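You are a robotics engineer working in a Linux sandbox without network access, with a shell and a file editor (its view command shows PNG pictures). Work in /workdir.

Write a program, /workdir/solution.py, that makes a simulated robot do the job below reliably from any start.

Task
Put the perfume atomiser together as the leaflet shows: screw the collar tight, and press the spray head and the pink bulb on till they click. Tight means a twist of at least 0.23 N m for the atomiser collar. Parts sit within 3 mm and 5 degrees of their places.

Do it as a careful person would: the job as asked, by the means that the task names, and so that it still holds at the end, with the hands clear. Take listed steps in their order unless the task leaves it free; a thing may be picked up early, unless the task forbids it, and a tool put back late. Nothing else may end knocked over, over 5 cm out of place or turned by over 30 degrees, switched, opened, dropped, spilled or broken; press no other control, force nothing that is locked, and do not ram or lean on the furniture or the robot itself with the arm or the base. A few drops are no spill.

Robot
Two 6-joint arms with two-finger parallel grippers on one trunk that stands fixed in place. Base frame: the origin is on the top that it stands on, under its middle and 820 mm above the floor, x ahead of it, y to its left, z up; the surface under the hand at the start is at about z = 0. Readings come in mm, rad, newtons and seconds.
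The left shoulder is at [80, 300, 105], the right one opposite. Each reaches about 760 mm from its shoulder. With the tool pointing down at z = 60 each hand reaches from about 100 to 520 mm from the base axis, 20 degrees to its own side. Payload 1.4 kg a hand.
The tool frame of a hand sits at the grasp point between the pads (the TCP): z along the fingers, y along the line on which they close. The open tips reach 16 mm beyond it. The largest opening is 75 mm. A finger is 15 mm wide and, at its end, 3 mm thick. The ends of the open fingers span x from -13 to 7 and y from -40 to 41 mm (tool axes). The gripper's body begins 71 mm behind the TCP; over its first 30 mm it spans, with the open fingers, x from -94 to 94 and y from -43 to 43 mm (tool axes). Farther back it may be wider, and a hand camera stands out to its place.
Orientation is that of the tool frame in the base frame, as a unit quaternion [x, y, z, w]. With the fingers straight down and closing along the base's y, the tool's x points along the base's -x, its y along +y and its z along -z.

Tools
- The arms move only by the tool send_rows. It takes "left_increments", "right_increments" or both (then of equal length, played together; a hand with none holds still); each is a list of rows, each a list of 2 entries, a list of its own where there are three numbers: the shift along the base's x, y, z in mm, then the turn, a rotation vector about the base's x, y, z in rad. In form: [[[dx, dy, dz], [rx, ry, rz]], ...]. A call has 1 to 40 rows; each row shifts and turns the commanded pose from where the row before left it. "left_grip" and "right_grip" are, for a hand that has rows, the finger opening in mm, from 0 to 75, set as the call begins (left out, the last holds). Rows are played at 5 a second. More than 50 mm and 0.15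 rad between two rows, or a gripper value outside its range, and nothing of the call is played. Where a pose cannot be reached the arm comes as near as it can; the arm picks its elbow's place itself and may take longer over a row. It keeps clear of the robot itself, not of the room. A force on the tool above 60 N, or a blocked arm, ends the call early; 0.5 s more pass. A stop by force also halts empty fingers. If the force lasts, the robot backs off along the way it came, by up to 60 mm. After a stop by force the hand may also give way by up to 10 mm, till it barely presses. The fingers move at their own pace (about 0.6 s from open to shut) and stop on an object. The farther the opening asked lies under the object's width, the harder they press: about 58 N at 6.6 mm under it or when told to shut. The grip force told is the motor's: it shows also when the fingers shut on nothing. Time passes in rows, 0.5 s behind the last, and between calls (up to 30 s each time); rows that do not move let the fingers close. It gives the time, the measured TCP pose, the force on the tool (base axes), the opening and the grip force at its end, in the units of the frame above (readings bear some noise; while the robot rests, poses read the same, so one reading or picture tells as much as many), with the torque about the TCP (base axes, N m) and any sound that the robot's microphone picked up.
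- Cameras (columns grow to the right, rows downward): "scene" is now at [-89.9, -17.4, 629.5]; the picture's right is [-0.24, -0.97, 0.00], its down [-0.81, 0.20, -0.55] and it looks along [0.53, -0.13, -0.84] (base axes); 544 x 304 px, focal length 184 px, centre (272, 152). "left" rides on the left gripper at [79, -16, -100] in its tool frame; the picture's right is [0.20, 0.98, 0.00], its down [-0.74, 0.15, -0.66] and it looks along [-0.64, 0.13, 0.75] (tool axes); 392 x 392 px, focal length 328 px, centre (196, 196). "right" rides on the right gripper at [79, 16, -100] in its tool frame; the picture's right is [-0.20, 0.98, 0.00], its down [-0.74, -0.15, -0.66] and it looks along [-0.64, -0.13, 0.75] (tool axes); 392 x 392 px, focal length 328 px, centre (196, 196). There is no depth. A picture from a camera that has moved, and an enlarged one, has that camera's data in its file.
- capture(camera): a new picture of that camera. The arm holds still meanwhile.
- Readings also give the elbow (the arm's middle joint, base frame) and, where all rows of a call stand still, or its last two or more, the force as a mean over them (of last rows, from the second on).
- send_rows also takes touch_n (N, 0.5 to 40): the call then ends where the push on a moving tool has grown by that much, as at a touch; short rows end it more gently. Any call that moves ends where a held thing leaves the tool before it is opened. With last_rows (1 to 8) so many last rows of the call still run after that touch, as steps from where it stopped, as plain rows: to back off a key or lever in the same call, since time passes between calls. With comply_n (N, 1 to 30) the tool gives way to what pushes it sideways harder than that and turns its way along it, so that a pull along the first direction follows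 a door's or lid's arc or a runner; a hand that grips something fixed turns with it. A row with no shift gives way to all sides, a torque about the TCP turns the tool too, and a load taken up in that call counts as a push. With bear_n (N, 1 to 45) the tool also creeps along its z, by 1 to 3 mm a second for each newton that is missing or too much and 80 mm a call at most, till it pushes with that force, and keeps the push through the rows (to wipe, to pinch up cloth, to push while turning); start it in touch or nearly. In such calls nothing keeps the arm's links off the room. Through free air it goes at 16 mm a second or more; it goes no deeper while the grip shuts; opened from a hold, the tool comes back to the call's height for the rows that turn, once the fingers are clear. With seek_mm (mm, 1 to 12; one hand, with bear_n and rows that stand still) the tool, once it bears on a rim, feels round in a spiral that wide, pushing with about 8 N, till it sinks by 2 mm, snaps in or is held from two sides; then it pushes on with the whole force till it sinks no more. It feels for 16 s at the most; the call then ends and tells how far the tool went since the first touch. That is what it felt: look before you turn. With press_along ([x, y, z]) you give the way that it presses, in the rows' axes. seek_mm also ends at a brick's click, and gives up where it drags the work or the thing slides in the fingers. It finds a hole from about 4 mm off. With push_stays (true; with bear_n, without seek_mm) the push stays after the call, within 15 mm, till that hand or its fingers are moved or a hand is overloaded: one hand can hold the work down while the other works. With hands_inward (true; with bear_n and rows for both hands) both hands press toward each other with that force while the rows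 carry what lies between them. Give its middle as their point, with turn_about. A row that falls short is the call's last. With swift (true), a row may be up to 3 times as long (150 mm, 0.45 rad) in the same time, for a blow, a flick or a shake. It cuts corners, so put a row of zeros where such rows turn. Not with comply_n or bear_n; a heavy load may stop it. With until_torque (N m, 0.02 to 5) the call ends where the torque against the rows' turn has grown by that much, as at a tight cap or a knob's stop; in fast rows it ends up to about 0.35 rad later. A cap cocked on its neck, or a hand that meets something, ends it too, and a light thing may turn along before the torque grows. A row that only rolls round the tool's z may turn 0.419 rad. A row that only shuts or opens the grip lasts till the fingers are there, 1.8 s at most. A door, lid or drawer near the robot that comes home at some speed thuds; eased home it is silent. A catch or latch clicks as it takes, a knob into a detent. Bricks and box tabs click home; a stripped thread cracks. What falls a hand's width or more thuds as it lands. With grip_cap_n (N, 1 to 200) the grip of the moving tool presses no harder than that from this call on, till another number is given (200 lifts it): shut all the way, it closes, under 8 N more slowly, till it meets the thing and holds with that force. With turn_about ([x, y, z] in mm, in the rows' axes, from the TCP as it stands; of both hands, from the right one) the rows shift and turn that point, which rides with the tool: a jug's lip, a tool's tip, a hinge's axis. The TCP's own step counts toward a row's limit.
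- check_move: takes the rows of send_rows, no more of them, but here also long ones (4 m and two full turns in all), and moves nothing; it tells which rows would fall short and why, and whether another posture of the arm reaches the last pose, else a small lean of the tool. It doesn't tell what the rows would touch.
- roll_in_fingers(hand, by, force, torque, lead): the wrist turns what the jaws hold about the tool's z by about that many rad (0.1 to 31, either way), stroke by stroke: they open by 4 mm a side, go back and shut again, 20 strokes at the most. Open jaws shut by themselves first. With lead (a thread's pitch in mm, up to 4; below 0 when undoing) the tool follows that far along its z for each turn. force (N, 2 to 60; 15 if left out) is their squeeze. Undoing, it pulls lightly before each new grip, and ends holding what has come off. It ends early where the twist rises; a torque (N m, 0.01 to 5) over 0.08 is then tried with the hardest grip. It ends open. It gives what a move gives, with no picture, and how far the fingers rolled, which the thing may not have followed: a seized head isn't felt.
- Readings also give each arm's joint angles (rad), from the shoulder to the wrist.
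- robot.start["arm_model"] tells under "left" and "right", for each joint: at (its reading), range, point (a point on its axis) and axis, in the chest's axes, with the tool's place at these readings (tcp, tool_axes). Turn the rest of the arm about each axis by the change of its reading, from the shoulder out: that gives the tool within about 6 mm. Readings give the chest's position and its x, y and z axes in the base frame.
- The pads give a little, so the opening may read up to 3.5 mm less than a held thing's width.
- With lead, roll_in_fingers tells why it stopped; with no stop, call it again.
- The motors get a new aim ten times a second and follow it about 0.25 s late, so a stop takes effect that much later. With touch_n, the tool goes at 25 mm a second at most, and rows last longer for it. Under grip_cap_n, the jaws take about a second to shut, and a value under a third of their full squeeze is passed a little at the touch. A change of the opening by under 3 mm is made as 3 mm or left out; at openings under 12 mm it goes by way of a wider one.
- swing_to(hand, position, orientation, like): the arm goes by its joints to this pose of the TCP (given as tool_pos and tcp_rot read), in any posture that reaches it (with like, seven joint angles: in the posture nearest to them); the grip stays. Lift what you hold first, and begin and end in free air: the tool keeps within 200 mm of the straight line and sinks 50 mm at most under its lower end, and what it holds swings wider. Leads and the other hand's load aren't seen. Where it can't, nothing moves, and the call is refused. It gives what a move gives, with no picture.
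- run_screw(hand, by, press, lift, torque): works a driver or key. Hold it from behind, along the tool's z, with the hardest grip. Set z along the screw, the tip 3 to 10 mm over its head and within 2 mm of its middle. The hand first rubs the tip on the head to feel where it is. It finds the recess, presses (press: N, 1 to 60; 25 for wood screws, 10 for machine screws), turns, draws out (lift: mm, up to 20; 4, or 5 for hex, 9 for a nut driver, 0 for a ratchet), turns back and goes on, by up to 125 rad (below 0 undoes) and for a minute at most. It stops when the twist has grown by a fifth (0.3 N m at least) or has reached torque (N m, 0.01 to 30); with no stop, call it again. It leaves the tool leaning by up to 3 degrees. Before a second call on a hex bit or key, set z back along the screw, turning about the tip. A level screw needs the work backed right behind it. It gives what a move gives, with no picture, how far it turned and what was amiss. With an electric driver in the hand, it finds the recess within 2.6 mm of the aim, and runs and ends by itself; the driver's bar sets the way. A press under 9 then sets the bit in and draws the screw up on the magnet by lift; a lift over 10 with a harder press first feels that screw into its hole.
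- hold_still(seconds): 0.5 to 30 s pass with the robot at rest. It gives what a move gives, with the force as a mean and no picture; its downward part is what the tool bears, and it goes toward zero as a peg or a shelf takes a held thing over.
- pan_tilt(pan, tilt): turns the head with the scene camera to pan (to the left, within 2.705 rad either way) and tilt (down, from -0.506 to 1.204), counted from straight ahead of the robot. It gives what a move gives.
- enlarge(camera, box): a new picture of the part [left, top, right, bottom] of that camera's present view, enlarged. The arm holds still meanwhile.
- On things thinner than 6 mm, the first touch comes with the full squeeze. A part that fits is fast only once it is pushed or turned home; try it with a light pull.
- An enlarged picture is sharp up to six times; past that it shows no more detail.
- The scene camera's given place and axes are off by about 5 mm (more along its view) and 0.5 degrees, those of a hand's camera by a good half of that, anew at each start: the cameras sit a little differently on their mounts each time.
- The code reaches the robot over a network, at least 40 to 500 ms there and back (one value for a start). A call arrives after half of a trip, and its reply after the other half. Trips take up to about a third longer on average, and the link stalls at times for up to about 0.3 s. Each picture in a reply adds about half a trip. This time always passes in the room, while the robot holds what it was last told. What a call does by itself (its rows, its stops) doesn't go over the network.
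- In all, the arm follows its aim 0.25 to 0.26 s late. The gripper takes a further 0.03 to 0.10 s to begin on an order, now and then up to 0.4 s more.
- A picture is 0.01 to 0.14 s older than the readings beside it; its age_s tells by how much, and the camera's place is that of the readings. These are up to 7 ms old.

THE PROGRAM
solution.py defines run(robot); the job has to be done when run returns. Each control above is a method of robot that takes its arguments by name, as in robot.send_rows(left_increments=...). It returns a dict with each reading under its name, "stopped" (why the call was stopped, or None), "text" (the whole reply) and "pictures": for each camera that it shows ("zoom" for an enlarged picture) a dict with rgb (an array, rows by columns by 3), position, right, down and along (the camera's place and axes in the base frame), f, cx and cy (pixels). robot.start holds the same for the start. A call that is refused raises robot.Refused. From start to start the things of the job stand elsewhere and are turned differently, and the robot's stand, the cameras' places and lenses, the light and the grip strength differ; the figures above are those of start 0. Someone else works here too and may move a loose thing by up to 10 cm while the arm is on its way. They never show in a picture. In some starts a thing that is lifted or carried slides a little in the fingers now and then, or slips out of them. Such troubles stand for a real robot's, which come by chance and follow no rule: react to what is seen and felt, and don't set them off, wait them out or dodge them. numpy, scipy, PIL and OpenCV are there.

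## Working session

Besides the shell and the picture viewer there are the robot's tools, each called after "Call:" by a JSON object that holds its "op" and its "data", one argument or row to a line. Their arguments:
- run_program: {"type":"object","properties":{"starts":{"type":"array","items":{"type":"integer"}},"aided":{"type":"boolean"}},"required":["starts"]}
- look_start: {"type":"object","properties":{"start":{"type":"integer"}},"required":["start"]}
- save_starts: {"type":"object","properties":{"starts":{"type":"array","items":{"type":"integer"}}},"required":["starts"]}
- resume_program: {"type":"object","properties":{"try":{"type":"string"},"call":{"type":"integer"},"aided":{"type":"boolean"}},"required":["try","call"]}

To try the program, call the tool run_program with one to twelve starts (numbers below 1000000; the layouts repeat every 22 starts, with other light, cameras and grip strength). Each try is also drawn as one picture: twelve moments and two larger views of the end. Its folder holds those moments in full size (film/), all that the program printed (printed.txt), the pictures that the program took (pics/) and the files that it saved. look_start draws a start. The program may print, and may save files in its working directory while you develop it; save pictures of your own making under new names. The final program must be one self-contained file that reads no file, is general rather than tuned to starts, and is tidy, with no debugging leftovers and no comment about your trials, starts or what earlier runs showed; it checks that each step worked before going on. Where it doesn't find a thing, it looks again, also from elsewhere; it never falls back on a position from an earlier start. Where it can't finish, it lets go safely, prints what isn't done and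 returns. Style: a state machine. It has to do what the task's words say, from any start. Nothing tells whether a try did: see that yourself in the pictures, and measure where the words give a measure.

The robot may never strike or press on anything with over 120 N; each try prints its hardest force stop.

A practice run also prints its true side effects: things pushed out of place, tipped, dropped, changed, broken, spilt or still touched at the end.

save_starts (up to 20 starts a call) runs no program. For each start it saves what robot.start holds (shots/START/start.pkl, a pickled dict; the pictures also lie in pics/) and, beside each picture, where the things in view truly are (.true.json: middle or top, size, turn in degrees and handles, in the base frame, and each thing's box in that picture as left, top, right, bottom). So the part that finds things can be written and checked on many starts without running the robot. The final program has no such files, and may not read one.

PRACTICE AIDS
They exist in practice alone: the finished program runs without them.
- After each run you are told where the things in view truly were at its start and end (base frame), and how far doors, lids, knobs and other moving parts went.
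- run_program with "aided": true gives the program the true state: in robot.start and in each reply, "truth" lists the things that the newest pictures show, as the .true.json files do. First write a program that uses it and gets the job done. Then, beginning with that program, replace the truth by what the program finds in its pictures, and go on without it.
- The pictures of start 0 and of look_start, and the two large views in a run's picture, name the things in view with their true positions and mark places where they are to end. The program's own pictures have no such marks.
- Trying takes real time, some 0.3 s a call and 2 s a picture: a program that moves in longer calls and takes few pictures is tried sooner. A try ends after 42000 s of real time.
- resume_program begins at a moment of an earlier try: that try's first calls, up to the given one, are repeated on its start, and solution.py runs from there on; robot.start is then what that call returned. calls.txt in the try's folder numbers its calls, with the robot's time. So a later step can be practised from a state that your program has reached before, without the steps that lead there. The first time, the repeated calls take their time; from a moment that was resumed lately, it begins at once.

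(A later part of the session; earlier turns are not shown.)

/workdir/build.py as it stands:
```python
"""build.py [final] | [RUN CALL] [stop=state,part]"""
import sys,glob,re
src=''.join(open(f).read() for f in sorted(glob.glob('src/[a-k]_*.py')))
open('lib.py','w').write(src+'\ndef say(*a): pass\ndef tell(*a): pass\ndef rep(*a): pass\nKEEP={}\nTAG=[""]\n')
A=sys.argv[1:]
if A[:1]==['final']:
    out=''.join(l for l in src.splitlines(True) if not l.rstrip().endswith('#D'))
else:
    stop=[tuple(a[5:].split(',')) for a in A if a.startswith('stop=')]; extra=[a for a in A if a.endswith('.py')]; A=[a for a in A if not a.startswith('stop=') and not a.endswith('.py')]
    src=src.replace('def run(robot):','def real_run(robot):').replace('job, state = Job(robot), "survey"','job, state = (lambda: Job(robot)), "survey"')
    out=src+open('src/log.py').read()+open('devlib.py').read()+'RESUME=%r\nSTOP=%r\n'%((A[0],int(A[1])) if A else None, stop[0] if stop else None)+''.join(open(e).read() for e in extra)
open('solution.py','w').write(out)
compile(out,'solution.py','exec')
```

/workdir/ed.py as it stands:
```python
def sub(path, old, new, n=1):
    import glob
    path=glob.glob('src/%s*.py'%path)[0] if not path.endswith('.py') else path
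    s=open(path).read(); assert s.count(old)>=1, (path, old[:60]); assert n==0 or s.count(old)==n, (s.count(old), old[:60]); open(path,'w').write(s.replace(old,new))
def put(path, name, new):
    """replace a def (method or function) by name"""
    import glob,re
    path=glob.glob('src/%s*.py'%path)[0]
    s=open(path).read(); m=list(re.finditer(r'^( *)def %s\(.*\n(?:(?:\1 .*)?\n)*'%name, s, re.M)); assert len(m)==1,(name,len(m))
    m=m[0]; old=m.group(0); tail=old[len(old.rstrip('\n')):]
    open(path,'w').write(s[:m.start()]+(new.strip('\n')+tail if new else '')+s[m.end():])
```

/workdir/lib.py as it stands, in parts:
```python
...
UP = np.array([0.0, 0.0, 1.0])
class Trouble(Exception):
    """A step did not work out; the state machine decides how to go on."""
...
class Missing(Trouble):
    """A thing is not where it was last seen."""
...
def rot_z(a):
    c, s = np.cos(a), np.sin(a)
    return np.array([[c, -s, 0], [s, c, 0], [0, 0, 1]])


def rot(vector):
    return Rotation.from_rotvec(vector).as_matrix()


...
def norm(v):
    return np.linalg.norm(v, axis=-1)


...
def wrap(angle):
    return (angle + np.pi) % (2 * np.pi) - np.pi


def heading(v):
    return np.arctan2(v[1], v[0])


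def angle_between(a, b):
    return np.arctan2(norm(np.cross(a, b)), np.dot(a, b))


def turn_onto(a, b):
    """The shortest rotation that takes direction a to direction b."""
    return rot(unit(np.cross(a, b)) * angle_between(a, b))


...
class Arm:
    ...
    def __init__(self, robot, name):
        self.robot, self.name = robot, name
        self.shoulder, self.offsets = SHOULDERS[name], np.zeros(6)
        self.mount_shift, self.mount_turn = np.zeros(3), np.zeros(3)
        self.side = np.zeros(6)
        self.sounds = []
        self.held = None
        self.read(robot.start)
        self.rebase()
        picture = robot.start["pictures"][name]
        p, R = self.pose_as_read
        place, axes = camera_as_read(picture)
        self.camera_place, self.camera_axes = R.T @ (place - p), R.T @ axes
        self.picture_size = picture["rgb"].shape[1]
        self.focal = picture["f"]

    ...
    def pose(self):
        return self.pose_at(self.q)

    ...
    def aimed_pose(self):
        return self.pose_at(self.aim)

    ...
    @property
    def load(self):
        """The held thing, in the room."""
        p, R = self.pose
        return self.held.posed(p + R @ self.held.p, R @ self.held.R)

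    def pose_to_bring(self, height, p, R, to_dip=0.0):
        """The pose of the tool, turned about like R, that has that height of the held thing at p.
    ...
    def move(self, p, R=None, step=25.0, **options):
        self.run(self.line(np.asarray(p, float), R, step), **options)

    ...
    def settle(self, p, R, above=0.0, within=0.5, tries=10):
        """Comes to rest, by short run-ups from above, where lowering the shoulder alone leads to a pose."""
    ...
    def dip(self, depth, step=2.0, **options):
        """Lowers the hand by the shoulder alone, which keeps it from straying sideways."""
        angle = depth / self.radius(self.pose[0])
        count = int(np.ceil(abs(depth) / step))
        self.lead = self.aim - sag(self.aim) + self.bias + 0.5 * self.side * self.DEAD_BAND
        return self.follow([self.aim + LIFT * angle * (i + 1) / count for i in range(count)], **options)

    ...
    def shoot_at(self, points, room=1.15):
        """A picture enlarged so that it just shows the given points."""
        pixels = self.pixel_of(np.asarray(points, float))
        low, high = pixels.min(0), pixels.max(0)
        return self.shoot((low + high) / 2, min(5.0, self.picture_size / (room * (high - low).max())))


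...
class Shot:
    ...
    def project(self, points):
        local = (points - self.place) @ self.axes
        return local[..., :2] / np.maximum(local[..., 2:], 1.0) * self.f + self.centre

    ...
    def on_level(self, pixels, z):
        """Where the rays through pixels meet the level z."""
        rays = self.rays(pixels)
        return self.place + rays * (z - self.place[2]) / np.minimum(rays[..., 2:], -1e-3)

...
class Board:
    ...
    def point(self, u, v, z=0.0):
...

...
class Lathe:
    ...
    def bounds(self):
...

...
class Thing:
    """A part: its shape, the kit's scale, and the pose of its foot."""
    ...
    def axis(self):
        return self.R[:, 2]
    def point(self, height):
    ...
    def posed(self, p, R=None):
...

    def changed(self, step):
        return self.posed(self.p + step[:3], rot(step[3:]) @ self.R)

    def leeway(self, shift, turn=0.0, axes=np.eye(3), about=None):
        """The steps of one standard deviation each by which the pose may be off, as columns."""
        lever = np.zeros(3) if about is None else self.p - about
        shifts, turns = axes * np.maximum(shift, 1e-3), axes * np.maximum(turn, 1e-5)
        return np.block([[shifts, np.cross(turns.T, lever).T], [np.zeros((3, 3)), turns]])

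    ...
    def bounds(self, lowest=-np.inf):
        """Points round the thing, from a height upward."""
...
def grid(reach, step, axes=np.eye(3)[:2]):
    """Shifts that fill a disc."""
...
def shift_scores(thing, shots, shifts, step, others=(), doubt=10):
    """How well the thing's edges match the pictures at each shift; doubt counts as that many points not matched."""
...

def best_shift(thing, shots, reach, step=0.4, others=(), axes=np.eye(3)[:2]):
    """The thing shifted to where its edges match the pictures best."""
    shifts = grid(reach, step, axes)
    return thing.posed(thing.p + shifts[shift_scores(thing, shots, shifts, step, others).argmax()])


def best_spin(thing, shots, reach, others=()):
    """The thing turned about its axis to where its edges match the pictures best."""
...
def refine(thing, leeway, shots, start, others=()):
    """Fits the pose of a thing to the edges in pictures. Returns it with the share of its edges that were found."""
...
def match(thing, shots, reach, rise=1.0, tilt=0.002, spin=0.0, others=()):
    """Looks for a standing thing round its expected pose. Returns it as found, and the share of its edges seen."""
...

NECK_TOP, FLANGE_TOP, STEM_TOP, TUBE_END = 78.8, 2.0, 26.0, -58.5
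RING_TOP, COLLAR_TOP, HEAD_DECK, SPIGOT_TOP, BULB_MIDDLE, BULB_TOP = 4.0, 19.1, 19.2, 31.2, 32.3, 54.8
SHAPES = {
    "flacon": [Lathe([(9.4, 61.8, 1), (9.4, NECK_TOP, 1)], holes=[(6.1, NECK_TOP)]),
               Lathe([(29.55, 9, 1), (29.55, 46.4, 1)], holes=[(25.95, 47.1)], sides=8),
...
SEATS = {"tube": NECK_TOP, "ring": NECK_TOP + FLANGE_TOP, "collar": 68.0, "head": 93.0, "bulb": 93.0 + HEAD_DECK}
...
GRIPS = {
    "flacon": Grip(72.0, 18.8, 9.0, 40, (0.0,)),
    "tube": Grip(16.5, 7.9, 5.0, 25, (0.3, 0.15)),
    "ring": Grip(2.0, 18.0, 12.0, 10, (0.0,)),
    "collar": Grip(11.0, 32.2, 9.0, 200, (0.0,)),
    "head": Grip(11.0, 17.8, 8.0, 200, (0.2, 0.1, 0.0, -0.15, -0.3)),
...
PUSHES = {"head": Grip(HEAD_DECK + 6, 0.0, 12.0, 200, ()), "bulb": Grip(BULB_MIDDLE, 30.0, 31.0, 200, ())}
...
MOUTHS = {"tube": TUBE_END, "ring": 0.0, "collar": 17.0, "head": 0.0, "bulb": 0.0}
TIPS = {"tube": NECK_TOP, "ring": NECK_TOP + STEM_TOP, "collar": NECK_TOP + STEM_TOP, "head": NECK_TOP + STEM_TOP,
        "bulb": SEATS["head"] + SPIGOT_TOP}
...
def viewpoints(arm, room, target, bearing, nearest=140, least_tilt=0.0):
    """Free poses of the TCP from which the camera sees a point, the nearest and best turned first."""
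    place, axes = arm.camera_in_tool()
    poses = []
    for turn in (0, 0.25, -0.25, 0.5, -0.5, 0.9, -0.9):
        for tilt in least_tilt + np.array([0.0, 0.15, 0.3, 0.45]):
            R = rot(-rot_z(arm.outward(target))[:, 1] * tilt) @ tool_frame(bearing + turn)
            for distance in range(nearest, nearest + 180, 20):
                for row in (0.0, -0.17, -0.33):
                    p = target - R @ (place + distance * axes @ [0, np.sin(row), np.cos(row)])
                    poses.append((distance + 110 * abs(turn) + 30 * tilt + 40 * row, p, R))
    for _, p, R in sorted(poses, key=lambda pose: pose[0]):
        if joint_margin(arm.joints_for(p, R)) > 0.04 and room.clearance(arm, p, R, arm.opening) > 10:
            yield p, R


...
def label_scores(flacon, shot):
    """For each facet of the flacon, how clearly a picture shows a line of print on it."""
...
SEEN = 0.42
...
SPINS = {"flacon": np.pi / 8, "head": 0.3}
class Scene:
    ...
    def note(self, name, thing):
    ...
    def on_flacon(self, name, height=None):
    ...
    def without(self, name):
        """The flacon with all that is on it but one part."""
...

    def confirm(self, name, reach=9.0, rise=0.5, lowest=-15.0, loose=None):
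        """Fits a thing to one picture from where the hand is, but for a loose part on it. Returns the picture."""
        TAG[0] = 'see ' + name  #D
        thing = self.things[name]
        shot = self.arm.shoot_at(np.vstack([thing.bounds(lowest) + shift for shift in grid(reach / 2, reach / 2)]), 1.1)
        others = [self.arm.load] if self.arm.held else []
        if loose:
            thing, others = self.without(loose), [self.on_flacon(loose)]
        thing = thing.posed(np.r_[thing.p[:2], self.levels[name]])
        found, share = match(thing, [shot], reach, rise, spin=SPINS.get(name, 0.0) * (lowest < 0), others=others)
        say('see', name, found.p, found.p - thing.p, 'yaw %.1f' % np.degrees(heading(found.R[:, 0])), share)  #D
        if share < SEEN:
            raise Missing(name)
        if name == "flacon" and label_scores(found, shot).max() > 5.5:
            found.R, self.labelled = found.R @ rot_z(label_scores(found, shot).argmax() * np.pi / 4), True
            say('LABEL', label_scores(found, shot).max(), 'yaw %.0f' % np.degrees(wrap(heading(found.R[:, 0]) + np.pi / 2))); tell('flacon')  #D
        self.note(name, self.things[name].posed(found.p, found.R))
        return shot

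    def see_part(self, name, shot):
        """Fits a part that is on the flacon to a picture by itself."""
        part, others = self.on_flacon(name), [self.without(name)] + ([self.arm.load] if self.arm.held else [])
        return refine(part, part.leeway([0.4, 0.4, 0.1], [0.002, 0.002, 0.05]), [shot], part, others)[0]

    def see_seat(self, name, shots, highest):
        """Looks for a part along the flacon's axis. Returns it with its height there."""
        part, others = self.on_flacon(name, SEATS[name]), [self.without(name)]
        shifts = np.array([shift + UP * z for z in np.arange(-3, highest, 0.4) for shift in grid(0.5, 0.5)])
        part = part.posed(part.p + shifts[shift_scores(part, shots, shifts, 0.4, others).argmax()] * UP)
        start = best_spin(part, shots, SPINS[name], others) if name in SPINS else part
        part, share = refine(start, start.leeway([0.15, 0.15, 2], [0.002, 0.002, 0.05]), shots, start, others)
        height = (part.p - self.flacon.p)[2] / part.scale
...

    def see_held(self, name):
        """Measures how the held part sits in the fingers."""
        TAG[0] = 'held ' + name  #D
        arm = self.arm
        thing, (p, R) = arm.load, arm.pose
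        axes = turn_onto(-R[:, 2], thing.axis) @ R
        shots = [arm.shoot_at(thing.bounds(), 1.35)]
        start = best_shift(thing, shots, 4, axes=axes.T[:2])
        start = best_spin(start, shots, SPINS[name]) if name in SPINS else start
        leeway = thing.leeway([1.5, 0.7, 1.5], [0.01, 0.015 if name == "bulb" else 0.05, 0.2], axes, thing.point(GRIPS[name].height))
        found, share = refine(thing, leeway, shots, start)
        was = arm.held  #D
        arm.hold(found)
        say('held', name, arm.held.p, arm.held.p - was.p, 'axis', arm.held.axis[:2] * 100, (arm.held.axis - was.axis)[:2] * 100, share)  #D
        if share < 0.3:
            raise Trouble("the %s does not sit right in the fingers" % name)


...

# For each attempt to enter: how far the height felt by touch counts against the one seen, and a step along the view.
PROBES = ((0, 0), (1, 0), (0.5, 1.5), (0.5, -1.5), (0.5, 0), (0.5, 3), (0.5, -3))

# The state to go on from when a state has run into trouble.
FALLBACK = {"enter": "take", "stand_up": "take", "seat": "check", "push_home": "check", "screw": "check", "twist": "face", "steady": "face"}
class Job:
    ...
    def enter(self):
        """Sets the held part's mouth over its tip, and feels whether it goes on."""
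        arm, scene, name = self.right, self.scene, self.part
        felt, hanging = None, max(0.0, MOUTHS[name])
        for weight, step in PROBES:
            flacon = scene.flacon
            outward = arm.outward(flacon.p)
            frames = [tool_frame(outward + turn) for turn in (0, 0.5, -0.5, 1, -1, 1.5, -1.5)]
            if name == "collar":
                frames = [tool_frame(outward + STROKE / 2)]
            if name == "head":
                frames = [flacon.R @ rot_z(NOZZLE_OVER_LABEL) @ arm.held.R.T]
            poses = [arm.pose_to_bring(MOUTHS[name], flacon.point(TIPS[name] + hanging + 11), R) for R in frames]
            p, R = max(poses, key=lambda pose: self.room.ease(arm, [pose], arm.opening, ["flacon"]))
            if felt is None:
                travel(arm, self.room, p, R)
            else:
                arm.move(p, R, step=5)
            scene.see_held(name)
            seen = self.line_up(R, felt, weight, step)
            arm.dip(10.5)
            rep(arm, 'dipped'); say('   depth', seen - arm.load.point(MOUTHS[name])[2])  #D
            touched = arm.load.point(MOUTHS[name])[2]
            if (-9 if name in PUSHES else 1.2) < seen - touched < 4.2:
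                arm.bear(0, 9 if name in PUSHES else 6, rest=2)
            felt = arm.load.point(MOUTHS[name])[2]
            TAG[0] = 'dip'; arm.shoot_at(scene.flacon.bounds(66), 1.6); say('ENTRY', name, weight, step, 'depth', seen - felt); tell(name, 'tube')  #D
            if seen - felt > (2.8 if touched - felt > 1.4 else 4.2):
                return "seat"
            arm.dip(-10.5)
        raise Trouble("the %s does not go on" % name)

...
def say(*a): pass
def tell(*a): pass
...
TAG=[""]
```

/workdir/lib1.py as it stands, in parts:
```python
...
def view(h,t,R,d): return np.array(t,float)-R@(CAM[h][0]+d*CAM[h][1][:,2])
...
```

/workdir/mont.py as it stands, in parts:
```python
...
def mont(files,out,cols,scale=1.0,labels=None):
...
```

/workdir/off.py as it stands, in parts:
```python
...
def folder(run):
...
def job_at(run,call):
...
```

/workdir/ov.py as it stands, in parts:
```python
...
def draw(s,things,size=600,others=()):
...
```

```bash
cd /workdir && python3 - <<'E'
from ed import *
sub('g','for turn in (0, 0.25, -0.25, 0.5, -0.5, 0.9, -0.9):','for turn in (0, 0.25, -0.25, 0.5, -0.5, 0.9, -0.9, 1.4, -1.4, 2.0, -2.0):')
put('b','hold','''
    def hold(self, thing, anew=True):
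        """Notes that a thing of the room rides with the tool: newly taken, or just measured again."""
        p, R = self.pose
        self.held = thing.posed((thing.p - p) @ R, R.T @ thing.R)
        self.taken = self.held if anew else self.taken

    def in_room(self, thing):
        p, R = self.pose
        return thing.posed(p + R @ thing.p, R @ thing.R)
''')
put('b','load','''
    def load(self):
        """The held thing, in the room."""
        return self.in_room(self.held)
''')
sub('b','        self.held = None\n','        self.held, self.taken = None, None\n')
sub('e','''    def leeway(''','''    def swung(self, pivot, vector):
        turn = rot(vector)
        return self.posed(pivot + turn @ (self.p - pivot), turn @ self.R)

    def leeway(''')
put('e','best_shift','''
def best_pose(trials, shots, shifts, step, others=()):
    """Of several turned copies of a thing, the one that matches the pictures best, at its best shift."""
    scores = np.array([shift_scores(trial, shots, shifts, step, others) for trial in trials])
    which, shift = np.unravel_index(scores.argmax(), scores.shape)
    return trials[which].posed(trials[which].p + shifts[shift])


def best_shift(thing, shots, reach, step=0.4, others=(), axes=np.eye(3)[:2]):
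    """The thing shifted to where its edges match the pictures best."""
    return best_pose([thing], shots, grid(reach, step, axes), step, others)
''')
put('j','see_held','''
    def fit_held(self, name, slid):
        """Fits the held part to a picture: about as it was taken, or as if it had slid and swung in the fingers."""
        TAG[0] = 'held ' + name  #D
        thing, R = self.arm.in_room(self.arm.taken), self.arm.pose[1]
        axes, pivot = turn_onto(-R[:, 2], thing.axis) @ R, thing.point(GRIPS[name].height)
        shots = [self.arm.shoot_at(np.vstack([thing.bounds(), thing.bounds() - 12 * slid * UP]), 1.35 + 0.3 * slid)]
        leans = (-0.06, -0.03, 0, 0.03, 0.06) if name == "bulb" else (0,)
        swings = np.arange(-0.7, 0.71, 0.05) if slid else (-0.04, 0, 0.04)
        shifts = grid(4, 0.4, axes.T[:2])
        if slid:
            shifts = np.array([axes[:, 1] * y - UP * z for y in np.arange(-2, 2.1, 0.5) for z in np.arange(-6, 16, 0.5)])
        start = best_pose([thing.swung(pivot, axes @ [a, b, 0]) for a in leans for b in swings], shots, shifts, 0.5)
        start = best_spin(start, shots, SPINS[name]) if name in SPINS else start
        thing = start if slid else thing
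        leeway = thing.leeway([1.5, 0.7, 1.5], [0.01 + leans[-1] / 2, 0.03, 0.2], axes, thing.point(GRIPS[name].height))
        return refine(thing, leeway, shots, start)

    def see_held(self, name):
        """Measures how the held part sits in the fingers."""
        arm = self.arm
        was = arm.taken  #D
        found, share = self.fit_held(name, False)
        arm.hold(found, anew=False)
        if share < 0.65:
            slid, better = self.fit_held(name, True)
            say('slid?', share, better, slid.p - found.p, slid.axis - found.axis)  #D
            if better > share + 0.1:
                share = better
                arm.hold(slid)
        say('held', name, arm.held.p, arm.held.p - was.p, 'axis', arm.held.axis[:2] * 100, (arm.held.axis - was.axis)[:2] * 100, share)  #D
        if share < 0.3:
            raise Trouble("the %s does not sit right in the fingers" % name)

    def see_miss(self, name):
        """The step from the held part's mouth to the tip that it rests on. Their touch tells the distance."""
        TAG[0] = 'dip'  #D
        part, flacon = self.arm.load, self.flacon
        shot = self.arm.shoot_at(flacon.bounds(66), 1.6)
        top = Thing([lathe for lathe in flacon.shape if lathe.bounds()[:, 2].max() > 70], flacon.scale, flacon.p, flacon.R)
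        start = best_shift(top, [shot], 5, 0.4, [part], shot.axes.T[:2])
        top = refine(top, top.leeway([3, 3, 0.1], 0, shot.axes), [shot], start, [part])[0]
        mouth = part.point(MOUTHS[name])
        frame = rot_z(heading(mouth - shot.place))
        along, aside, _ = (shot.on_level(shot.project(top.point(TIPS[name])), mouth[2]) - mouth) @ frame
        say('   miss', along, aside)  #D
        return frame @ [np.sign(along) * np.clip(abs(along), 1.4, 5.0), np.clip(aside, -1.0, 1.0) / 2, 0]
''')
put('k_2','line_up','''
    def line_up(self, R, correction):
        """Hovers with the held part's mouth just over the tip that it has to pass. Returns the tip's height."""
        arm, scene, name = self.right, self.scene, self.part
        bearer = {"tube": None, "bulb": "head"}.get(name, "tube")
        goal = None
        for _ in range(4):
            shot = scene.confirm("flacon", 9.0 if goal is None else 4.0, 1.5, 66.0 if "collar" in scene.seats else 46.0)
            tip = scene.flacon.point(TIPS[name])
            if bearer:
                tip = scene.see_part(bearer, shot).point(TIPS[name] - SEATS[bearer])
            if goal is not None and norm((tip - goal)[:2]) < 0.7:
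                break
            p, R = arm.pose_to_bring(MOUTHS[name], tip + correction, R, 9.0 * (name in PUSHES))
            if goal is None:
                arm.move(np.r_[p[:2], arm.aimed_pose[0][2]], R, step=8)
                arm.move(p + 7 * UP, R, step=5)
            arm.settle(p, R, above=4.5)
            goal = tip
        return tip[2]
''')
sub('k_2','''# For each attempt to enter: how far the height felt by touch counts against the one seen, and a step along the view.
PROBES = ((0, 0), (1, 0), (0.5, 1.5), (0.5, -1.5), (0.5, 0), (0.5, 3), (0.5, -3))

''','')
sub('k_2','''        felt, hanging = None, max(0.0, MOUTHS[name])
        for weight, step in PROBES:''','''        correction, hanging = np.zeros(3), max(0.0, MOUTHS[name])
        for attempt in range(6):''')
sub('k_2','if felt is None:\n                travel','if attempt == 0:\n                travel')
sub('k_2','self.line_up(R, felt, weight, step)','self.line_up(R, correction)')
sub('k_2',"TAG[0] = 'dip'; arm.shoot_at(scene.flacon.bounds(66), 1.6); say('ENTRY', name, weight, step, 'depth', seen - felt)","say('ENTRY', name, attempt, correction, 'depth', seen - felt)")
sub('k_2','            arm.dip(-10.5)\n','            correction = correction + scene.see_miss(name)\n            arm.dip(-10.5)\n')
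E
python3 build.py; cat > t.py <<'E'
from ov import *
import time,collections
rng=np.random.default_rng(0); out=collections.defaultdict(list)
for run in sorted(glob.glob('runs/03[67]*')):
    run=run[5:]; arm,shots,truth,L,keep=load(run); S={s.call:s for s in shots}
    for cp in keep['cp']:
        if cp in S and S[cp].tag.startswith('held'):
            job=job_at(run,cp); name=job.part; a=job.right; sc=job.scene
            nxt=[s for s in shots if s.call>cp and s.tag==S[cp].tag][0]
            a.q=nxt.q; a.shoot_at=lambda *x,s=nxt:s; a.taken=a.held; t0=time.time()
            f,sh=sc.fit_held(name,False); dt=time.time()-t0; a.hold(f); ref=a.load
            # simulated slide
            g=ref.posed(ref.p+UP*rng.uniform(2,8)); g=g.swung(g.point(GRIPS[name].height),a.pose[1][:,1]*rng.uniform(-.3,.3)); a.hold(g)
            sh0=sc.fit_held(name,False)[1]; t0=time.time(); f2,sh2=sc.fit_held(name,True)
            out[name].append((sh,sh0,sh2,norm(f2.point(MOUTHS[name])-ref.point(MOUTHS[name])),angle_between(f2.axis,ref.axis),dt,time.time()-t0))
for n,v in out.items(): print(n); print(np.array(v).T[:5]); print(np.array(v).T[5:].mean(1))
E
python3 t.py
```

```text
tube
[[0.86 0.91 0.88 0.85 0.83 0.85 0.9  0.88 0.89 0.82 0.88 0.88 0.9  0.87]
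 [0.39 0.32 0.57 0.57 0.5  0.37 0.54 0.38 0.54 0.39 0.51 0.24 0.86 0.61]
 [0.86 0.91 0.83 0.84 0.83 0.86 0.88 0.88 0.9  0.81 0.88 0.85 0.9  0.87]
 [0.18 0.04 1.69 0.22 0.5  0.05 0.9  0.08 0.21 0.23 0.86 1.61 0.04 0.17]
 [0.   0.   0.02 0.   0.01 0.   0.01 0.   0.   0.   0.01 0.02 0.   0.  ]]
[0.05 0.19]
ring
[[0.98 0.91 0.94 0.92 0.88 0.9  0.94 0.94 0.87 0.86 0.96 0.91 0.94 0.87]
 [0.32 0.45 0.23 0.92 0.76 0.42 0.95 0.4  0.64 0.54 0.43 0.38 0.15 0.88]
 [0.99 0.92 0.93 0.91 0.87 0.87 0.95 0.95 0.85 0.86 0.96 0.92 0.92 0.89]
 [0.02 0.34 0.16 0.07 0.1  0.13 0.15 0.2  0.39 0.46 0.39 0.31 0.16 0.23]
 [0.   0.01 0.   0.   0.   0.01 0.   0.01 0.01 0.01 0.01 0.01 0.   0.01]]
[0.05 0.12]
collar
[[0.99 0.98 0.97 0.99 0.97 0.86 0.88 0.87 0.97 0.96 0.97 0.97 0.92 0.98]
 [0.27 0.52 0.64 0.57 0.31 0.59 0.66 0.6  0.41 0.13 0.97 0.68 0.57 0.98]
 [0.99 0.99 0.97 0.99 0.98 0.88 0.87 0.88 0.96 0.97 0.96 0.97 0.92 0.98]
 [0.01 0.02 0.04 0.01 0.1  0.02 0.03 0.03 0.1  0.02 0.01 0.01 0.03 0.01]
 [0.   0.   0.   0.   0.01 0.   0.   0.   0.   0.   0.   0.   0.   0.  ]]
[0.06 0.21]
head
[[0.87 0.86 0.84 0.87 0.81 0.81 0.93 0.88 0.76 0.81 0.83 0.87 0.85 0.82]
 [0.26 0.27 0.27 0.23 0.59 0.39 0.47 0.27 0.3  0.4  0.28 0.58 0.57 0.27]
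 [0.86 0.81 0.84 0.88 0.76 0.8  0.91 0.9  0.79 0.84 0.82 0.68 0.82 0.86]
 [0.53 0.25 0.12 0.04 0.87 0.33 0.48 0.05 0.28 0.88 0.21 0.96 0.41 0.38]
 [0.01 0.01 0.   0.   0.02 0.01 0.01 0.   0.01 0.02 0.   0.09 0.   0.01]]
[0.07 0.16]
bulb
[[0.81 0.78 0.72 0.77 0.82 0.83 0.75 0.86 0.91 0.71 0.84 0.76 0.77 0.85]
 [0.37 0.64 0.36 0.26 0.4  0.56 0.45 0.28 0.47 0.31 0.6  0.35 0.54 0.4 ]
 [0.83 0.77 0.78 0.79 0.79 0.83 0.75 0.87 0.9  0.64 0.86 0.75 0.77 0.79]
 [0.35 0.51 0.88 0.18 0.21 0.02 0.14 0.19 0.04 0.6  0.47 0.22 0.26 1.05]
 [0.01 0.01 0.01 0.01 0.01 0.   0.01 0.01 0.   0.05 0.01 0.   0.02 0.02]]
[0.12 1.  ]
```

```bash
cd /workdir && python3 - <<'E'
from ed import *
sub('j','if share < 0.65:','if share < 0.7:')
E
W=150 ./sy 037_start124 | awk -F'[][]' '$2>=220 && $2<=262' | grep "see\|LABEL\|carry\|flacon \["; W=150 ./sy 037_start128 | awk -F'[][]' '$2>=229 && $2<=270'| grep "see\|LABEL\|carry\|flacon \["; python3 show.py 6 0.62 037_start124:222-260 037_start128:250
```

```text
[221] see flacon [ 256.61 -131.04 -0.22] [-0.7 0.05 0.33] yaw 2.0 0.78
[221] collar [263, -132] y-128 t0 z[64, 81]; flacon [263, -132] y137 t0 z[0, 73];
[223] see flacon [ 256.78 -131.59 -0.08] [ 0.18 -0.55 0.46] yaw 1.4 0.61
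[225] see flacon [ 257.02 -131.23 -0.58] [ 0.24 0.36 -0.04] yaw 0.3 0.61
[228] see flacon [ 256.77 -130.95 -0.25] [-0.25 0.28 0.29] yaw 2.3 0.70
[228] carry [ 256.77 -130.95 -0.25] to [ 256.77 -130.95 -0.25] turn -2.60 ease 12.00
[231] see flacon [ 256.75 -131.41 -0.63] [-0.02 -0.46 -0.09] yaw 2.0 0.75
[241] see flacon [ 259.13 -135.84 -0.53] [ 1.49 -0.68 -0.28] yaw -143.3 0.52
[241] flacon [264, -137] y-13 t0 z[0, 73];
[243] see flacon [ 259.38 -134.99 -0.38] [ 0.24 0.85 -0.13] yaw -150.5 0.58
[245] see flacon [ 259.35 -135.75 -0.59] [-0.03 -0.76 -0.34] yaw -139.5 0.49
[247] see flacon [ 259.18 -134.76 -0.69] [-0.17 0.99 -0.44] yaw -155.9 0.55
[247] carry [ 259.18 -134.76 -0.69] to [ 259.18 -134.76 -0.69] turn -2.60 ease 12.00
[250] see flacon [ 258.9 -135.19 -0.41] [-0.28 -0.43 -0.16] yaw -150.2 0.53
[250] LABEL 12.38 yaw -15
[250] flacon [264, -137] y-13 t0 z[0, 73];
[260] see flacon [ 259.44 -138.44 -0.7 ] [-0.37 -0.96 -0.01] yaw 68.4 0.55
[260] LABEL 10.43 yaw -157
[260] flacon [266, -139] y-160 t0 z[0, 73];
[260] flacon [266, -139] y-160 t0 z[0, 73];
[260] carry [ 259.44 -138.44 -0.7 ] to [ 259.44 -138.44 -0.7 ] turn 2.20 ease 12.00
[229] see flacon [322.78 -77.23 2.11] [-0.13 -0.24 0.56] yaw -43.2 0.77
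[229] collar [322, -77] y6 t0 z[70, 89]; flacon [322, -77] y92 t0 z[3, 80];
[231] see flacon [323.77 -77. 1.66] [0.99 0.23 0.12] yaw -42.5 0.59
[233] see flacon [323.95 -77.75 1.74] [ 0.18 -0.75 0.2 ] yaw -43.3 0.51
[235] see flacon [322.97 -76.3 2.01] [-0.99 1.44 0.46] yaw -43.4 0.63
[235] carry [322.97 -76.3 2.01] to [322.97 -76.3 2.01] turn -2.60 ease 12.00
[238] see flacon [322.51 -77.39 1.77] [-0.46 -1.09 0.22] yaw -42.9 0.74
[250] see flacon [319.94 -81.15 1.89] [-0.85 -3.08 -0.12] yaw 164.0 0.38
[267] inspect flacon [318.32 -80.73 2.37] [-0.79 0.07 0.01] [ 0. -0. 1.] 0.61
[269] see flacon [319.77 -79.44 2.42] [1.45 1.3 0.05] yaw 31.8 0.55
[269] LABEL 11.27 yaw -58
[269] flacon [317, -80] y-57 t0 z[3, 80];
[269] carry [319.77 -79.44 2.42] to [319.77 -79.44 2.42] turn 0.51 ease 12.00
```

View /workdir/v/a.png

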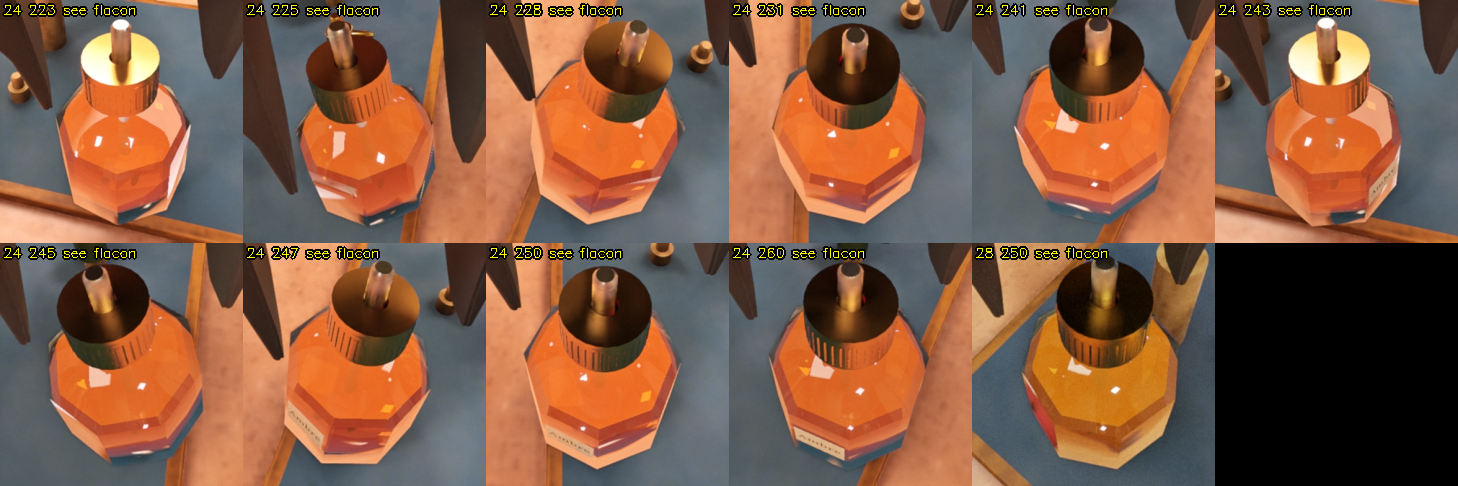

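```bash
cd /workdir && cat >> ov.py <<'E'
def flacon_from_log(run,call,keep):
    import re
    job=job_at(run,max(k for k in keep['cp'] if k<call))
    for l in open(folder(run)+'/say.txt'):
        if l.startswith('[%d] see flacon'%call):
            p=np.array(re.findall(r'\[([^\]]*)\]',l)[1].split(),float); w=l.split()
            return job.scene.flacon.posed(p,rot_z(np.radians(float(w[-2]))))
E
python3 build.py; cat > t.py <<'E'
from ov import *
ims=[];labs=[]
for run,calls in (('037_start124',(231,245,247,250)),('037_start128',(238,250))):
    arm,shots,truth,L,keep=load(run); S={s.call:s for s in shots}
    for c in calls:
        t=flacon_from_log(run,c,keep); ims.append(draw(S[c],[t],480)); labs.append('%s %d'%(run[-3:],c))
    print(t.scale,truth['cut glass flacon'],truth['atomiser parts board'])
mont(ims,'v/a.png',3,1.0,labs)
E
python3 t.py
```

```text
0.9350821164285038 {'name': 'cut glass flacon', 'centre': [261.0, -142.0, 36.0], 'size': [55.0, 55.0, 73.0], 'yaw': -34.0, 'tilt': 0, 'foot_top_z': [0.0, 73.0]} {'name': 'atomiser parts board', 'centre': [328.0, -121.0, 25.0], 'size': [356.0, 178.0, 66.0], 'yaw': -75.0, 'tilt': 0, 'foot_top_z': [-8.0, 58.0]}
1.0020533893336876 {'name': 'cut glass flacon', 'centre': [319.0, -78.0, 41.0], 'size': [59.0, 59.0, 78.0], 'yaw': -29.0, 'tilt': 0, 'foot_top_z': [3.0, 80.0]} {'name': 'atomiser parts board', 'centre': [304.0, -218.0, 29.0], 'size': [379.0, 189.0, 70.0], 'yaw': -83.0, 'tilt': 0, 'foot_top_z': [-5.0, 64.0]}
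```

View /workdir/v/a.png

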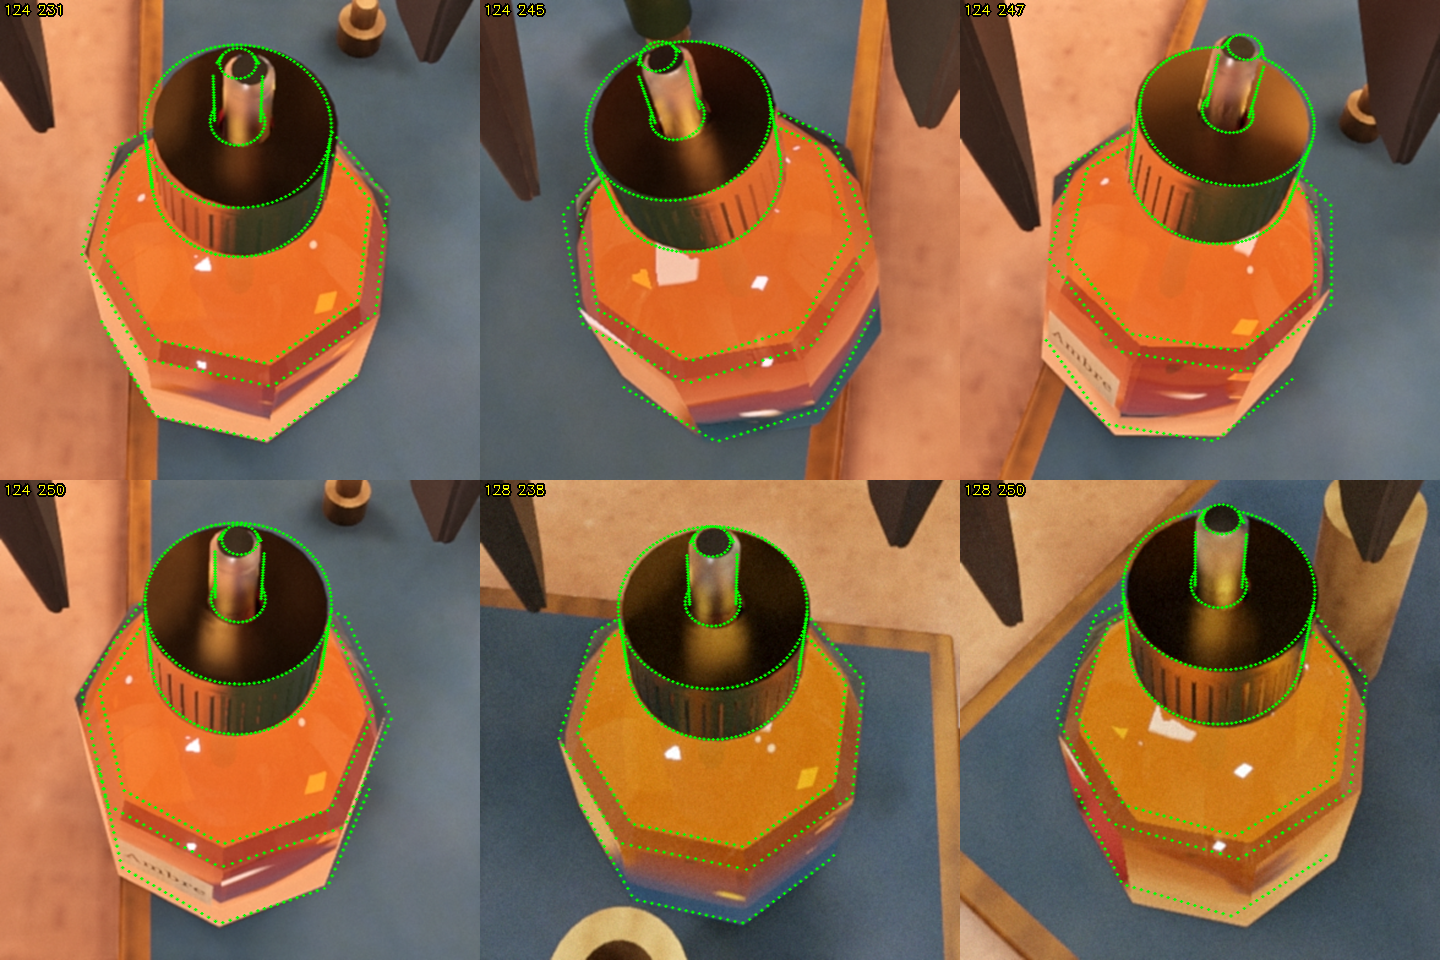

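```bash
cd /workdir && python3 - <<'E'
from ed import *
sub('e','''    def changed(''','''    def section(self, low, high=np.inf):
        """The pieces of the thing whose tops lie between two heights."""
        return Thing([lathe for lathe in self.shape if low < lathe.bounds()[:, 2].max() < high], self.scale, self.p, self.R)

    def changed(''')
sub('j','''        part, flacon = self.arm.load, self.flacon
        shot = self.arm.shoot_at(flacon.bounds(66), 1.6)
        top = Thing([lathe for lathe in flacon.shape if lathe.bounds()[:, 2].max() > 70], flacon.scale, flacon.p, flacon.R)
''','''        part, top = self.arm.load, self.flacon.section(BODY_TOP)
        shot = self.arm.shoot_at(top.bounds(66), 1.6)
''')
sub('f','NECK_TOP, FLANGE_TOP, STEM_TOP, TUBE_END = 78.8,','BODY_TOP, NECK_TOP, FLANGE_TOP, STEM_TOP, TUBE_END = 61.8, 78.8,')
sub('f','(9.4, 61.8, 1)','(9.4, BODY_TOP, 1)')
E
python3 build.py; cat > t.py <<'E'
from ov import *
import re
A=[]
for run in sorted(glob.glob('runs/03[67]*')):
    run=run[5:]; arm,shots,truth,L,keep=load(run); rows=[]
    states={int(l[1:l.index(']')]):l.split()[2] for l in open('runs/'+run+'/say.txt') if ' STATE ' in l}
    for s in shots:
        if s.tag!='see flacon' or 'cut glass flacon' not in s.truth or states[max(k for k in states if k<s.call)] in('enter','twist'): continue
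        f=flacon_from_log(run,s.call,keep)
        b,sh=match(f.section(0,BODY_TOP),[s],3.0,0.5,spin=0.3,others=[f.section(BODY_TOP)])
        y=np.radians(s.truth['cut glass flacon']['yaw'])
        rows.append((heading(f.R[:,0])-y,heading(b.R[:,0])-y,sh,norm(b.p-f.p),label_scores(f,s).max(),label_scores(b,s).max(),s.call))
    if not rows: continue
    r=np.array(rows); m=np.angle(np.exp(8j*r[:,1]).mean())/8; r[:,:2]=np.degrees(wrap((r[:,:2]-m)*8)/8); A.append(r)
    print(run,len(r),'max err',np.abs(r[:,:2]).max(0),'share min/med',r[:,2].min().round(2),np.median(r[:,2]).round(2),'shift',r[:,3].max().round(1),'labels',(r[:,4:6]>5.5).sum(0),r[np.abs(r[:,1])>3][:,[6,1,2]].tolist())
r=np.vstack(A); print(r[:,:2].std(0))
E
python3 t.py | cut -c1-200
```

```text
036_start0 18 max err [3.12 0.92] share min/med 0.64 0.79 shift 1.6 labels [1 1] []
036_start10 23 max err [7.31 0.91] share min/med 0.66 0.78 shift 1.7 labels [1 1] []
036_start11 19 max err [4.02 0.65] share min/med 0.59 0.79 shift 1.4 labels [3 3] []
036_start12 14 max err [1.44 1.42] share min/med 0.5 0.83 shift 0.4 labels [1 1] []
036_start16 21 max err [1.35 1.25] share min/med 0.58 0.85 shift 1.1 labels [1 1] []
036_start9 15 max err [1.4  0.77] share min/med 0.68 0.77 shift 0.5 labels [1 1] []
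037_start111 17 max err [0.74 0.56] share min/med 0.57 0.83 shift 0.6 labels [1 1] []
037_start123 16 max err [3.05 3.03] share min/med 0.54 0.8 shift 2.7 labels [6 6] [[354.0, 3.0264859701419202, 0.5357142857142857]]
037_start124 25 max err [8.39 1.16] share min/med 0.59 0.77 shift 2.6 labels [2 3] []
037_start125 20 max err [1.07 2.56] share min/med 0.41 0.83 shift 1.1 labels [1 1] []
037_start128 19 max err [3.86 1.64] share min/med 0.59 0.71 shift 1.9 labels [3 3] []
037_start129 23 max err [2.41 0.71] share min/med 0.58 0.79 shift 1.5 labels [3 3] []
037_start130 23 max err [5.61 0.78] share min/med 0.56 0.82 shift 1.9 labels [1 1] []
037_start131 14 max err [4.05 0.59] share min/med 0.54 0.76 shift 1.1 labels [2 2] []
[1.37 0.45]
```

```bash
cd /workdir && python3 - <<'E'
from ed import *
put('j','confirm','''
    def confirm(self, name, reach=9.0, rise=0.5, lowest=-15.0, loose=None):
        """Fits a thing to one picture from where the hand is, but for a loose part on it. Returns the picture."""
        TAG[0] = 'see ' + name  #D
        thing = self.things[name]
        shot = self.arm.shoot_at(np.vstack([thing.bounds(lowest) + shift for shift in grid(reach / 2, reach / 2)]), 1.1)
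        others = [self.arm.load] if self.arm.held else []
        if loose:
            thing, others = self.without(loose), [self.on_flacon(loose)]
        thing = thing.posed(np.r_[thing.p[:2], self.levels[name]])
        found, share = match(thing, [shot], reach, rise, spin=SPINS.get(name, 0.0) * (lowest < 0), others=others)
        if name == "flacon" and lowest < 0:
            found.R, facets = self.see_facets(found, shot, others)
            share = (share + facets) / 2
        say('see', name, found.p, found.p - thing.p, 'yaw %.1f' % np.degrees(heading(found.R[:, 0])), share)  #D
        if share < SEEN:
            raise Missing(name)
        self.note(name, self.things[name].posed(found.p, found.R))
        return shot

    def see_facets(self, flacon, shot, others):
        """How the flacon is turned, from its body alone and its label if that shows, and the share of edges seen."""
        body, share = match(flacon.section(0, BODY_TOP), [shot], 3.0, 0.5, spin=0.3,
                            others=others + [flacon.section(BODY_TOP)])
        scores = label_scores(body, shot)
        if scores.max() < 5.5:
            return body.R, share
        self.labelled = True
        say('LABEL', scores.max()); tell('flacon')  #D
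        return body.R @ rot_z(scores.argmax() * np.pi / 4), share
''')
E
python3 build.py; python3 - <<'E'
import glob,re,numpy as np
for d in sorted(glob.glob('runs/03[3-7]*')):
    seen=set();out=[]
    for l in open(d+'/say.txt'):
        m=re.match(r'\[(\d+)\] held (\w+) ',l)
        if m:
            v=[np.array(x.split(),float) for x in re.findall(r'\[([^\]]*)\]',l)[1:]]
            if len(v)>3 and (np.abs(v[1]).max()>(1.2 if m.group(2) in seen else 2.2) or np.abs(v[3]).max()>4): out.append('%s %s %s %s %s;'%(m.group(1),m.group(2),v[1],v[3],l.split()[-1]))
            seen.add(m.group(2))
    if out: print(d[5:],*out)
E
```

```text
033_start2 264 collar [-0.96  0.04  1.96] [0.79 0.05] 0.85; 294 collar [-0.52 -0.48  2.15] [ 1.01 -0.42] 0.83; 410 collar [-0.03 -0.06  1.83] [-0.98  0.85] 0.83;
034_start2 185 collar [-1.47  0.26  0.82] [0.02 0.18] 0.88;
035_start5 144 collar [-1.31  0.62  1.27] [ 0.31 -0.26] 0.92;
035_start6 419 bulb [ 2.3   0.15 -0.4 ] [-2.72 -0.28] 0.82;
035_start7 168 collar [-1.09 -0.62  1.48] [0.01 0.03] 0.83; 181 collar [-1.05 -0.72  1.28] [-0.16  0.11] 0.80; 211 collar [-1.38 -0.09  1.34] [-0.28  0.29] 0.75; 226 collar [-1.24 -0.26  1.49] [0.11 0.27] 0.73;
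035_start8 156 collar [-1.2  -0.95  1.42] [-0.16  0.02] 0.90; 169 collar [-1.21 -0.6   1.95] [-0.26  0.1 ] 0.89; 182 collar [-1.2  -0.37  1.97] [-0.01  0.07] 0.92; 197 collar [-1.29 -0.48  1.97] [ 0.1  -0.02] 0.89; 211 collar [-0.8  -1.04  1.63] [0.11 0.  ] 0.85; 225 collar [-0.81 -0.48  1.81] [ 0.29 -0.27] 0.86; 240 collar [-1.44 -0.23  1.43] [ 0.15 -0.05] 0.84;
036_start0 220 collar [-0.94 -0.49  1.25] [-0.16 -0.22] 0.88;
036_start11 159 collar [-1.36 -0.56  1.48] [-0.35  0.28] 0.90; 199 collar [-0.48 -0.97  1.27] [-0.21  0.2 ] 0.83; 213 collar [-0.88 -1.3   0.79] [-0.05 -0.33] 0.83;
036_start12 150 collar [-1.08 -0.5   1.95] [-0.62 -0.08] 0.86; 167 collar [-1.09 -1.17  1.62] [-0.49  0.04] 0.90; 181 collar [-0.99 -0.2   1.49] [-0.27 -0.05] 0.86; 195 collar [-1.25 -0.49  1.41] [-0.35 -0.37] 0.84; 212 collar [-1.06 -0.44  1.43] [-0.48 -0.07] 0.85;
036_start16 169 collar [-1.33 -0.77  2.02] [-0.52  0.12] 0.90; 182 collar [-0.72 -0.54  1.97] [-0.19 -0.09] 0.87; 199 collar [-1.23 -0.72  1.8 ] [-0.46  0.3 ] 0.90; 215 collar [-1.46 -0.14  1.65] [-0.08  0.13] 0.90; 230 collar [-0.84 -0.54  1.85] [-0.21  0.24] 0.82;
036_start9 124 collar [ 1.41 -0.33  0.42] [-0.61 -0.27] 0.85; 157 collar [-1.11 -0.51  1.45] [-0.1  -0.01] 0.81; 170 collar [-1.59 -0.53  0.95] [0.06 0.04] 0.89; 327 bulb [ 1.64  0.26 -0.31] [-1.91 -0.59] 0.81;
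037_start111 190 collar [-1.26 -0.27  1.54] [-0.65  0.41] 0.78; 206 collar [-1.41 -0.48  1.18] [-0.58 -0.14] 0.81; 220 collar [-1.22 -0.3   1.61] [-0.45  0.04] 0.83; 234 collar [-1.1  -0.76  1.3 ] [-0.65  0.12] 0.75; 251 collar [-1.39 -0.82  1.  ] [-0.38  0.13] 0.80;
037_start123 132 collar [ 0.2   0.01 -0.08] [-5.22 -0.11] 0.87; 168 collar [-1.02 -1.23  0.88] [ 0.24 -0.29] 0.82;
037_start125 151 collar [-1.03 -0.06  2.46] [-0.1   0.18] 0.90; 166 collar [-0.63 -0.39  2.25] [ 0.18 -0.22] 0.90; 183 collar [-0.95 -0.72  2.25] [ 0.27 -0.44] 0.88; 196 collar [-0.92  0.05  2.75] [ 0.23 -0.16] 0.86;
037_start129 149 collar [-1.44 -0.88  1.93] [-0.42 -0.56] 0.90; 162 collar [-1.19 -0.51  1.69] [-0.34 -0.29] 0.87; 176 collar [-0.71 -0.13  1.31] [-0.37 -0.07] 0.87; 190 collar [-1.18 -0.58  1.68] [-0.42 -0.29] 0.86; 208 collar [-0.54 -0.68  1.56] [-0.08 -0.23] 0.82;
037_start130 164 collar [-0.84 -1.08  1.74] [-0.19  0.21] 0.79; 178 collar [-1.13 -0.89  1.35] [-0.05 -0.06] 0.87; 195 collar [-0.68  0.21  1.46] [-0.06  0.17] 0.80; 210 collar [-0.84 -0.15  1.58] [-0.17  0.51] 0.87; 224 collar [-0.58 -1.23  1.61] [-0.09  0.12] 0.74;
037_start131 144 collar [-1.15 -0.93  1.37] [ 0.08 -0.05] 0.83; 309 bulb [-2.61 -0.88  0.67] [ 0.53 -1.73] 0.61;
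```

```bash
cd /workdir && for n in collar flacon head bulb; do echo $n $(grep -h "inspect $n" runs/03[3-7]*/say.txt | awk '{print $NF}' | sort -n); done; for n in tube ring collar head bulb; do echo see $n $(grep -h "\] see $n" runs/03[3-7]*/say.txt | awk '{print $NF}' | sort -n | head -12); done; python3 - <<'E'
import json,glob
for s in range(40):
    T={}
    for f in glob.glob('shots/%d/pics/*.true.json'%s)+glob.glob('shots/%d/*.true.json'%s):
        d=json.load(open(f)); d=d if isinstance(d,list) else d.get('things',d)
        for t in d: T[t['name']]=t
    c=T.get('atomiser collar'); f=T.get('cut glass flacon')
    if s%22 in (0,3,5,17) or (c and c['tilt']>2): print(s,c and (c['centre'],c['tilt'],c['yaw']),f and (f['centre'],f['tilt'],f['yaw']))
E
```

```text
collar 0.57 0.60 0.65 0.66 0.66 0.68 0.70 0.75 0.76 0.77 0.78 0.78 0.79 0.80 0.81 0.82 0.83 0.84 0.84 0.85 0.86 0.86 0.86 0.88 0.89 0.90 0.91 0.92 0.92 0.93 0.97 0.98 0.99 0.99
flacon 0.03 0.05 0.05 0.06 0.06 0.06 0.06 0.06 0.06 0.06 0.07 0.07 0.08 0.08 0.09 0.11 0.11 0.11 0.11 0.11 0.12 0.12 0.12 0.12 0.12 0.12 0.12 0.12 0.12 0.13 0.13 0.13 0.13 0.13 0.13 0.13 0.13 0.14 0.14 0.15 0.15 0.15 0.16 0.16 0.16 0.17 0.17 0.18 0.19 0.30 0.31 0.32 0.34 0.35 0.35 0.37 0.37 0.38 0.38 0.38 0.50 0.52 0.53 0.54 0.54 0.56 0.56 0.58 0.58 0.61 0.61 0.63 0.63 0.66 0.66 0.69 0.72 0.73 0.73 0.76 0.77 0.78 0.79 0.79 0.80 0.81 0.82 0.82 0.83 0.84 0.86 0.87 0.87
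head
bulb 0.05 0.08 0.08 0.09 0.09 0.09 0.10 0.10 0.10 0.10 0.11 0.11 0.12 0.12 0.12 0.78
see tube 0.81 0.82 0.86 0.88 0.91 0.92 0.93 0.94 0.95 0.95 0.95 0.95
see ring 0.96 0.96 0.97 0.97 0.97 0.97 0.98 0.98 0.98 0.98 0.98 0.98
see collar 0.00 0.01 0.06 0.69 0.69 0.76 0.83 0.84 0.87 0.91 0.92 0.93
see head 0.87 0.90 0.90 0.90 0.90 0.90 0.90 0.91 0.93 0.93 0.94 0.94
see bulb 0.30 0.75 0.76 0.77 0.77 0.78 0.79 0.79 0.80 0.80 0.81 0.81
0 ([275.0, -312.0, 18.0], 0, 102.0) ([265.0, -125.0, 49.0], 0, 137.0)
3 ([227.0, -268.0, 16.0], 0, 90.0) ([288.0, -25.0, 41.0], 10, -153.0)
5 ([352.0, 22.0, 5.0], 23, -142.0) ([285.0, -150.0, 35.0], 0, -9.0)
17 ([270.0, -336.0, 12.0], 0, -98.0) ([280.0, -99.0, 39.0], 0, 1.0)
22 ([275.0, -312.0, 18.0], 0, 102.0) ([265.0, -125.0, 49.0], 0, 137.0)
25 ([227.0, -268.0, 16.0], 0, 90.0) ([287.0, -34.0, 42.0], 13, -153.0)
27 None ([285.0, -150.0, 35.0], 0, -9.0)
39 ([270.0, -336.0, 12.0], 0, -98.0) ([280.0, -99.0, 39.0], 0, 1.0)
```

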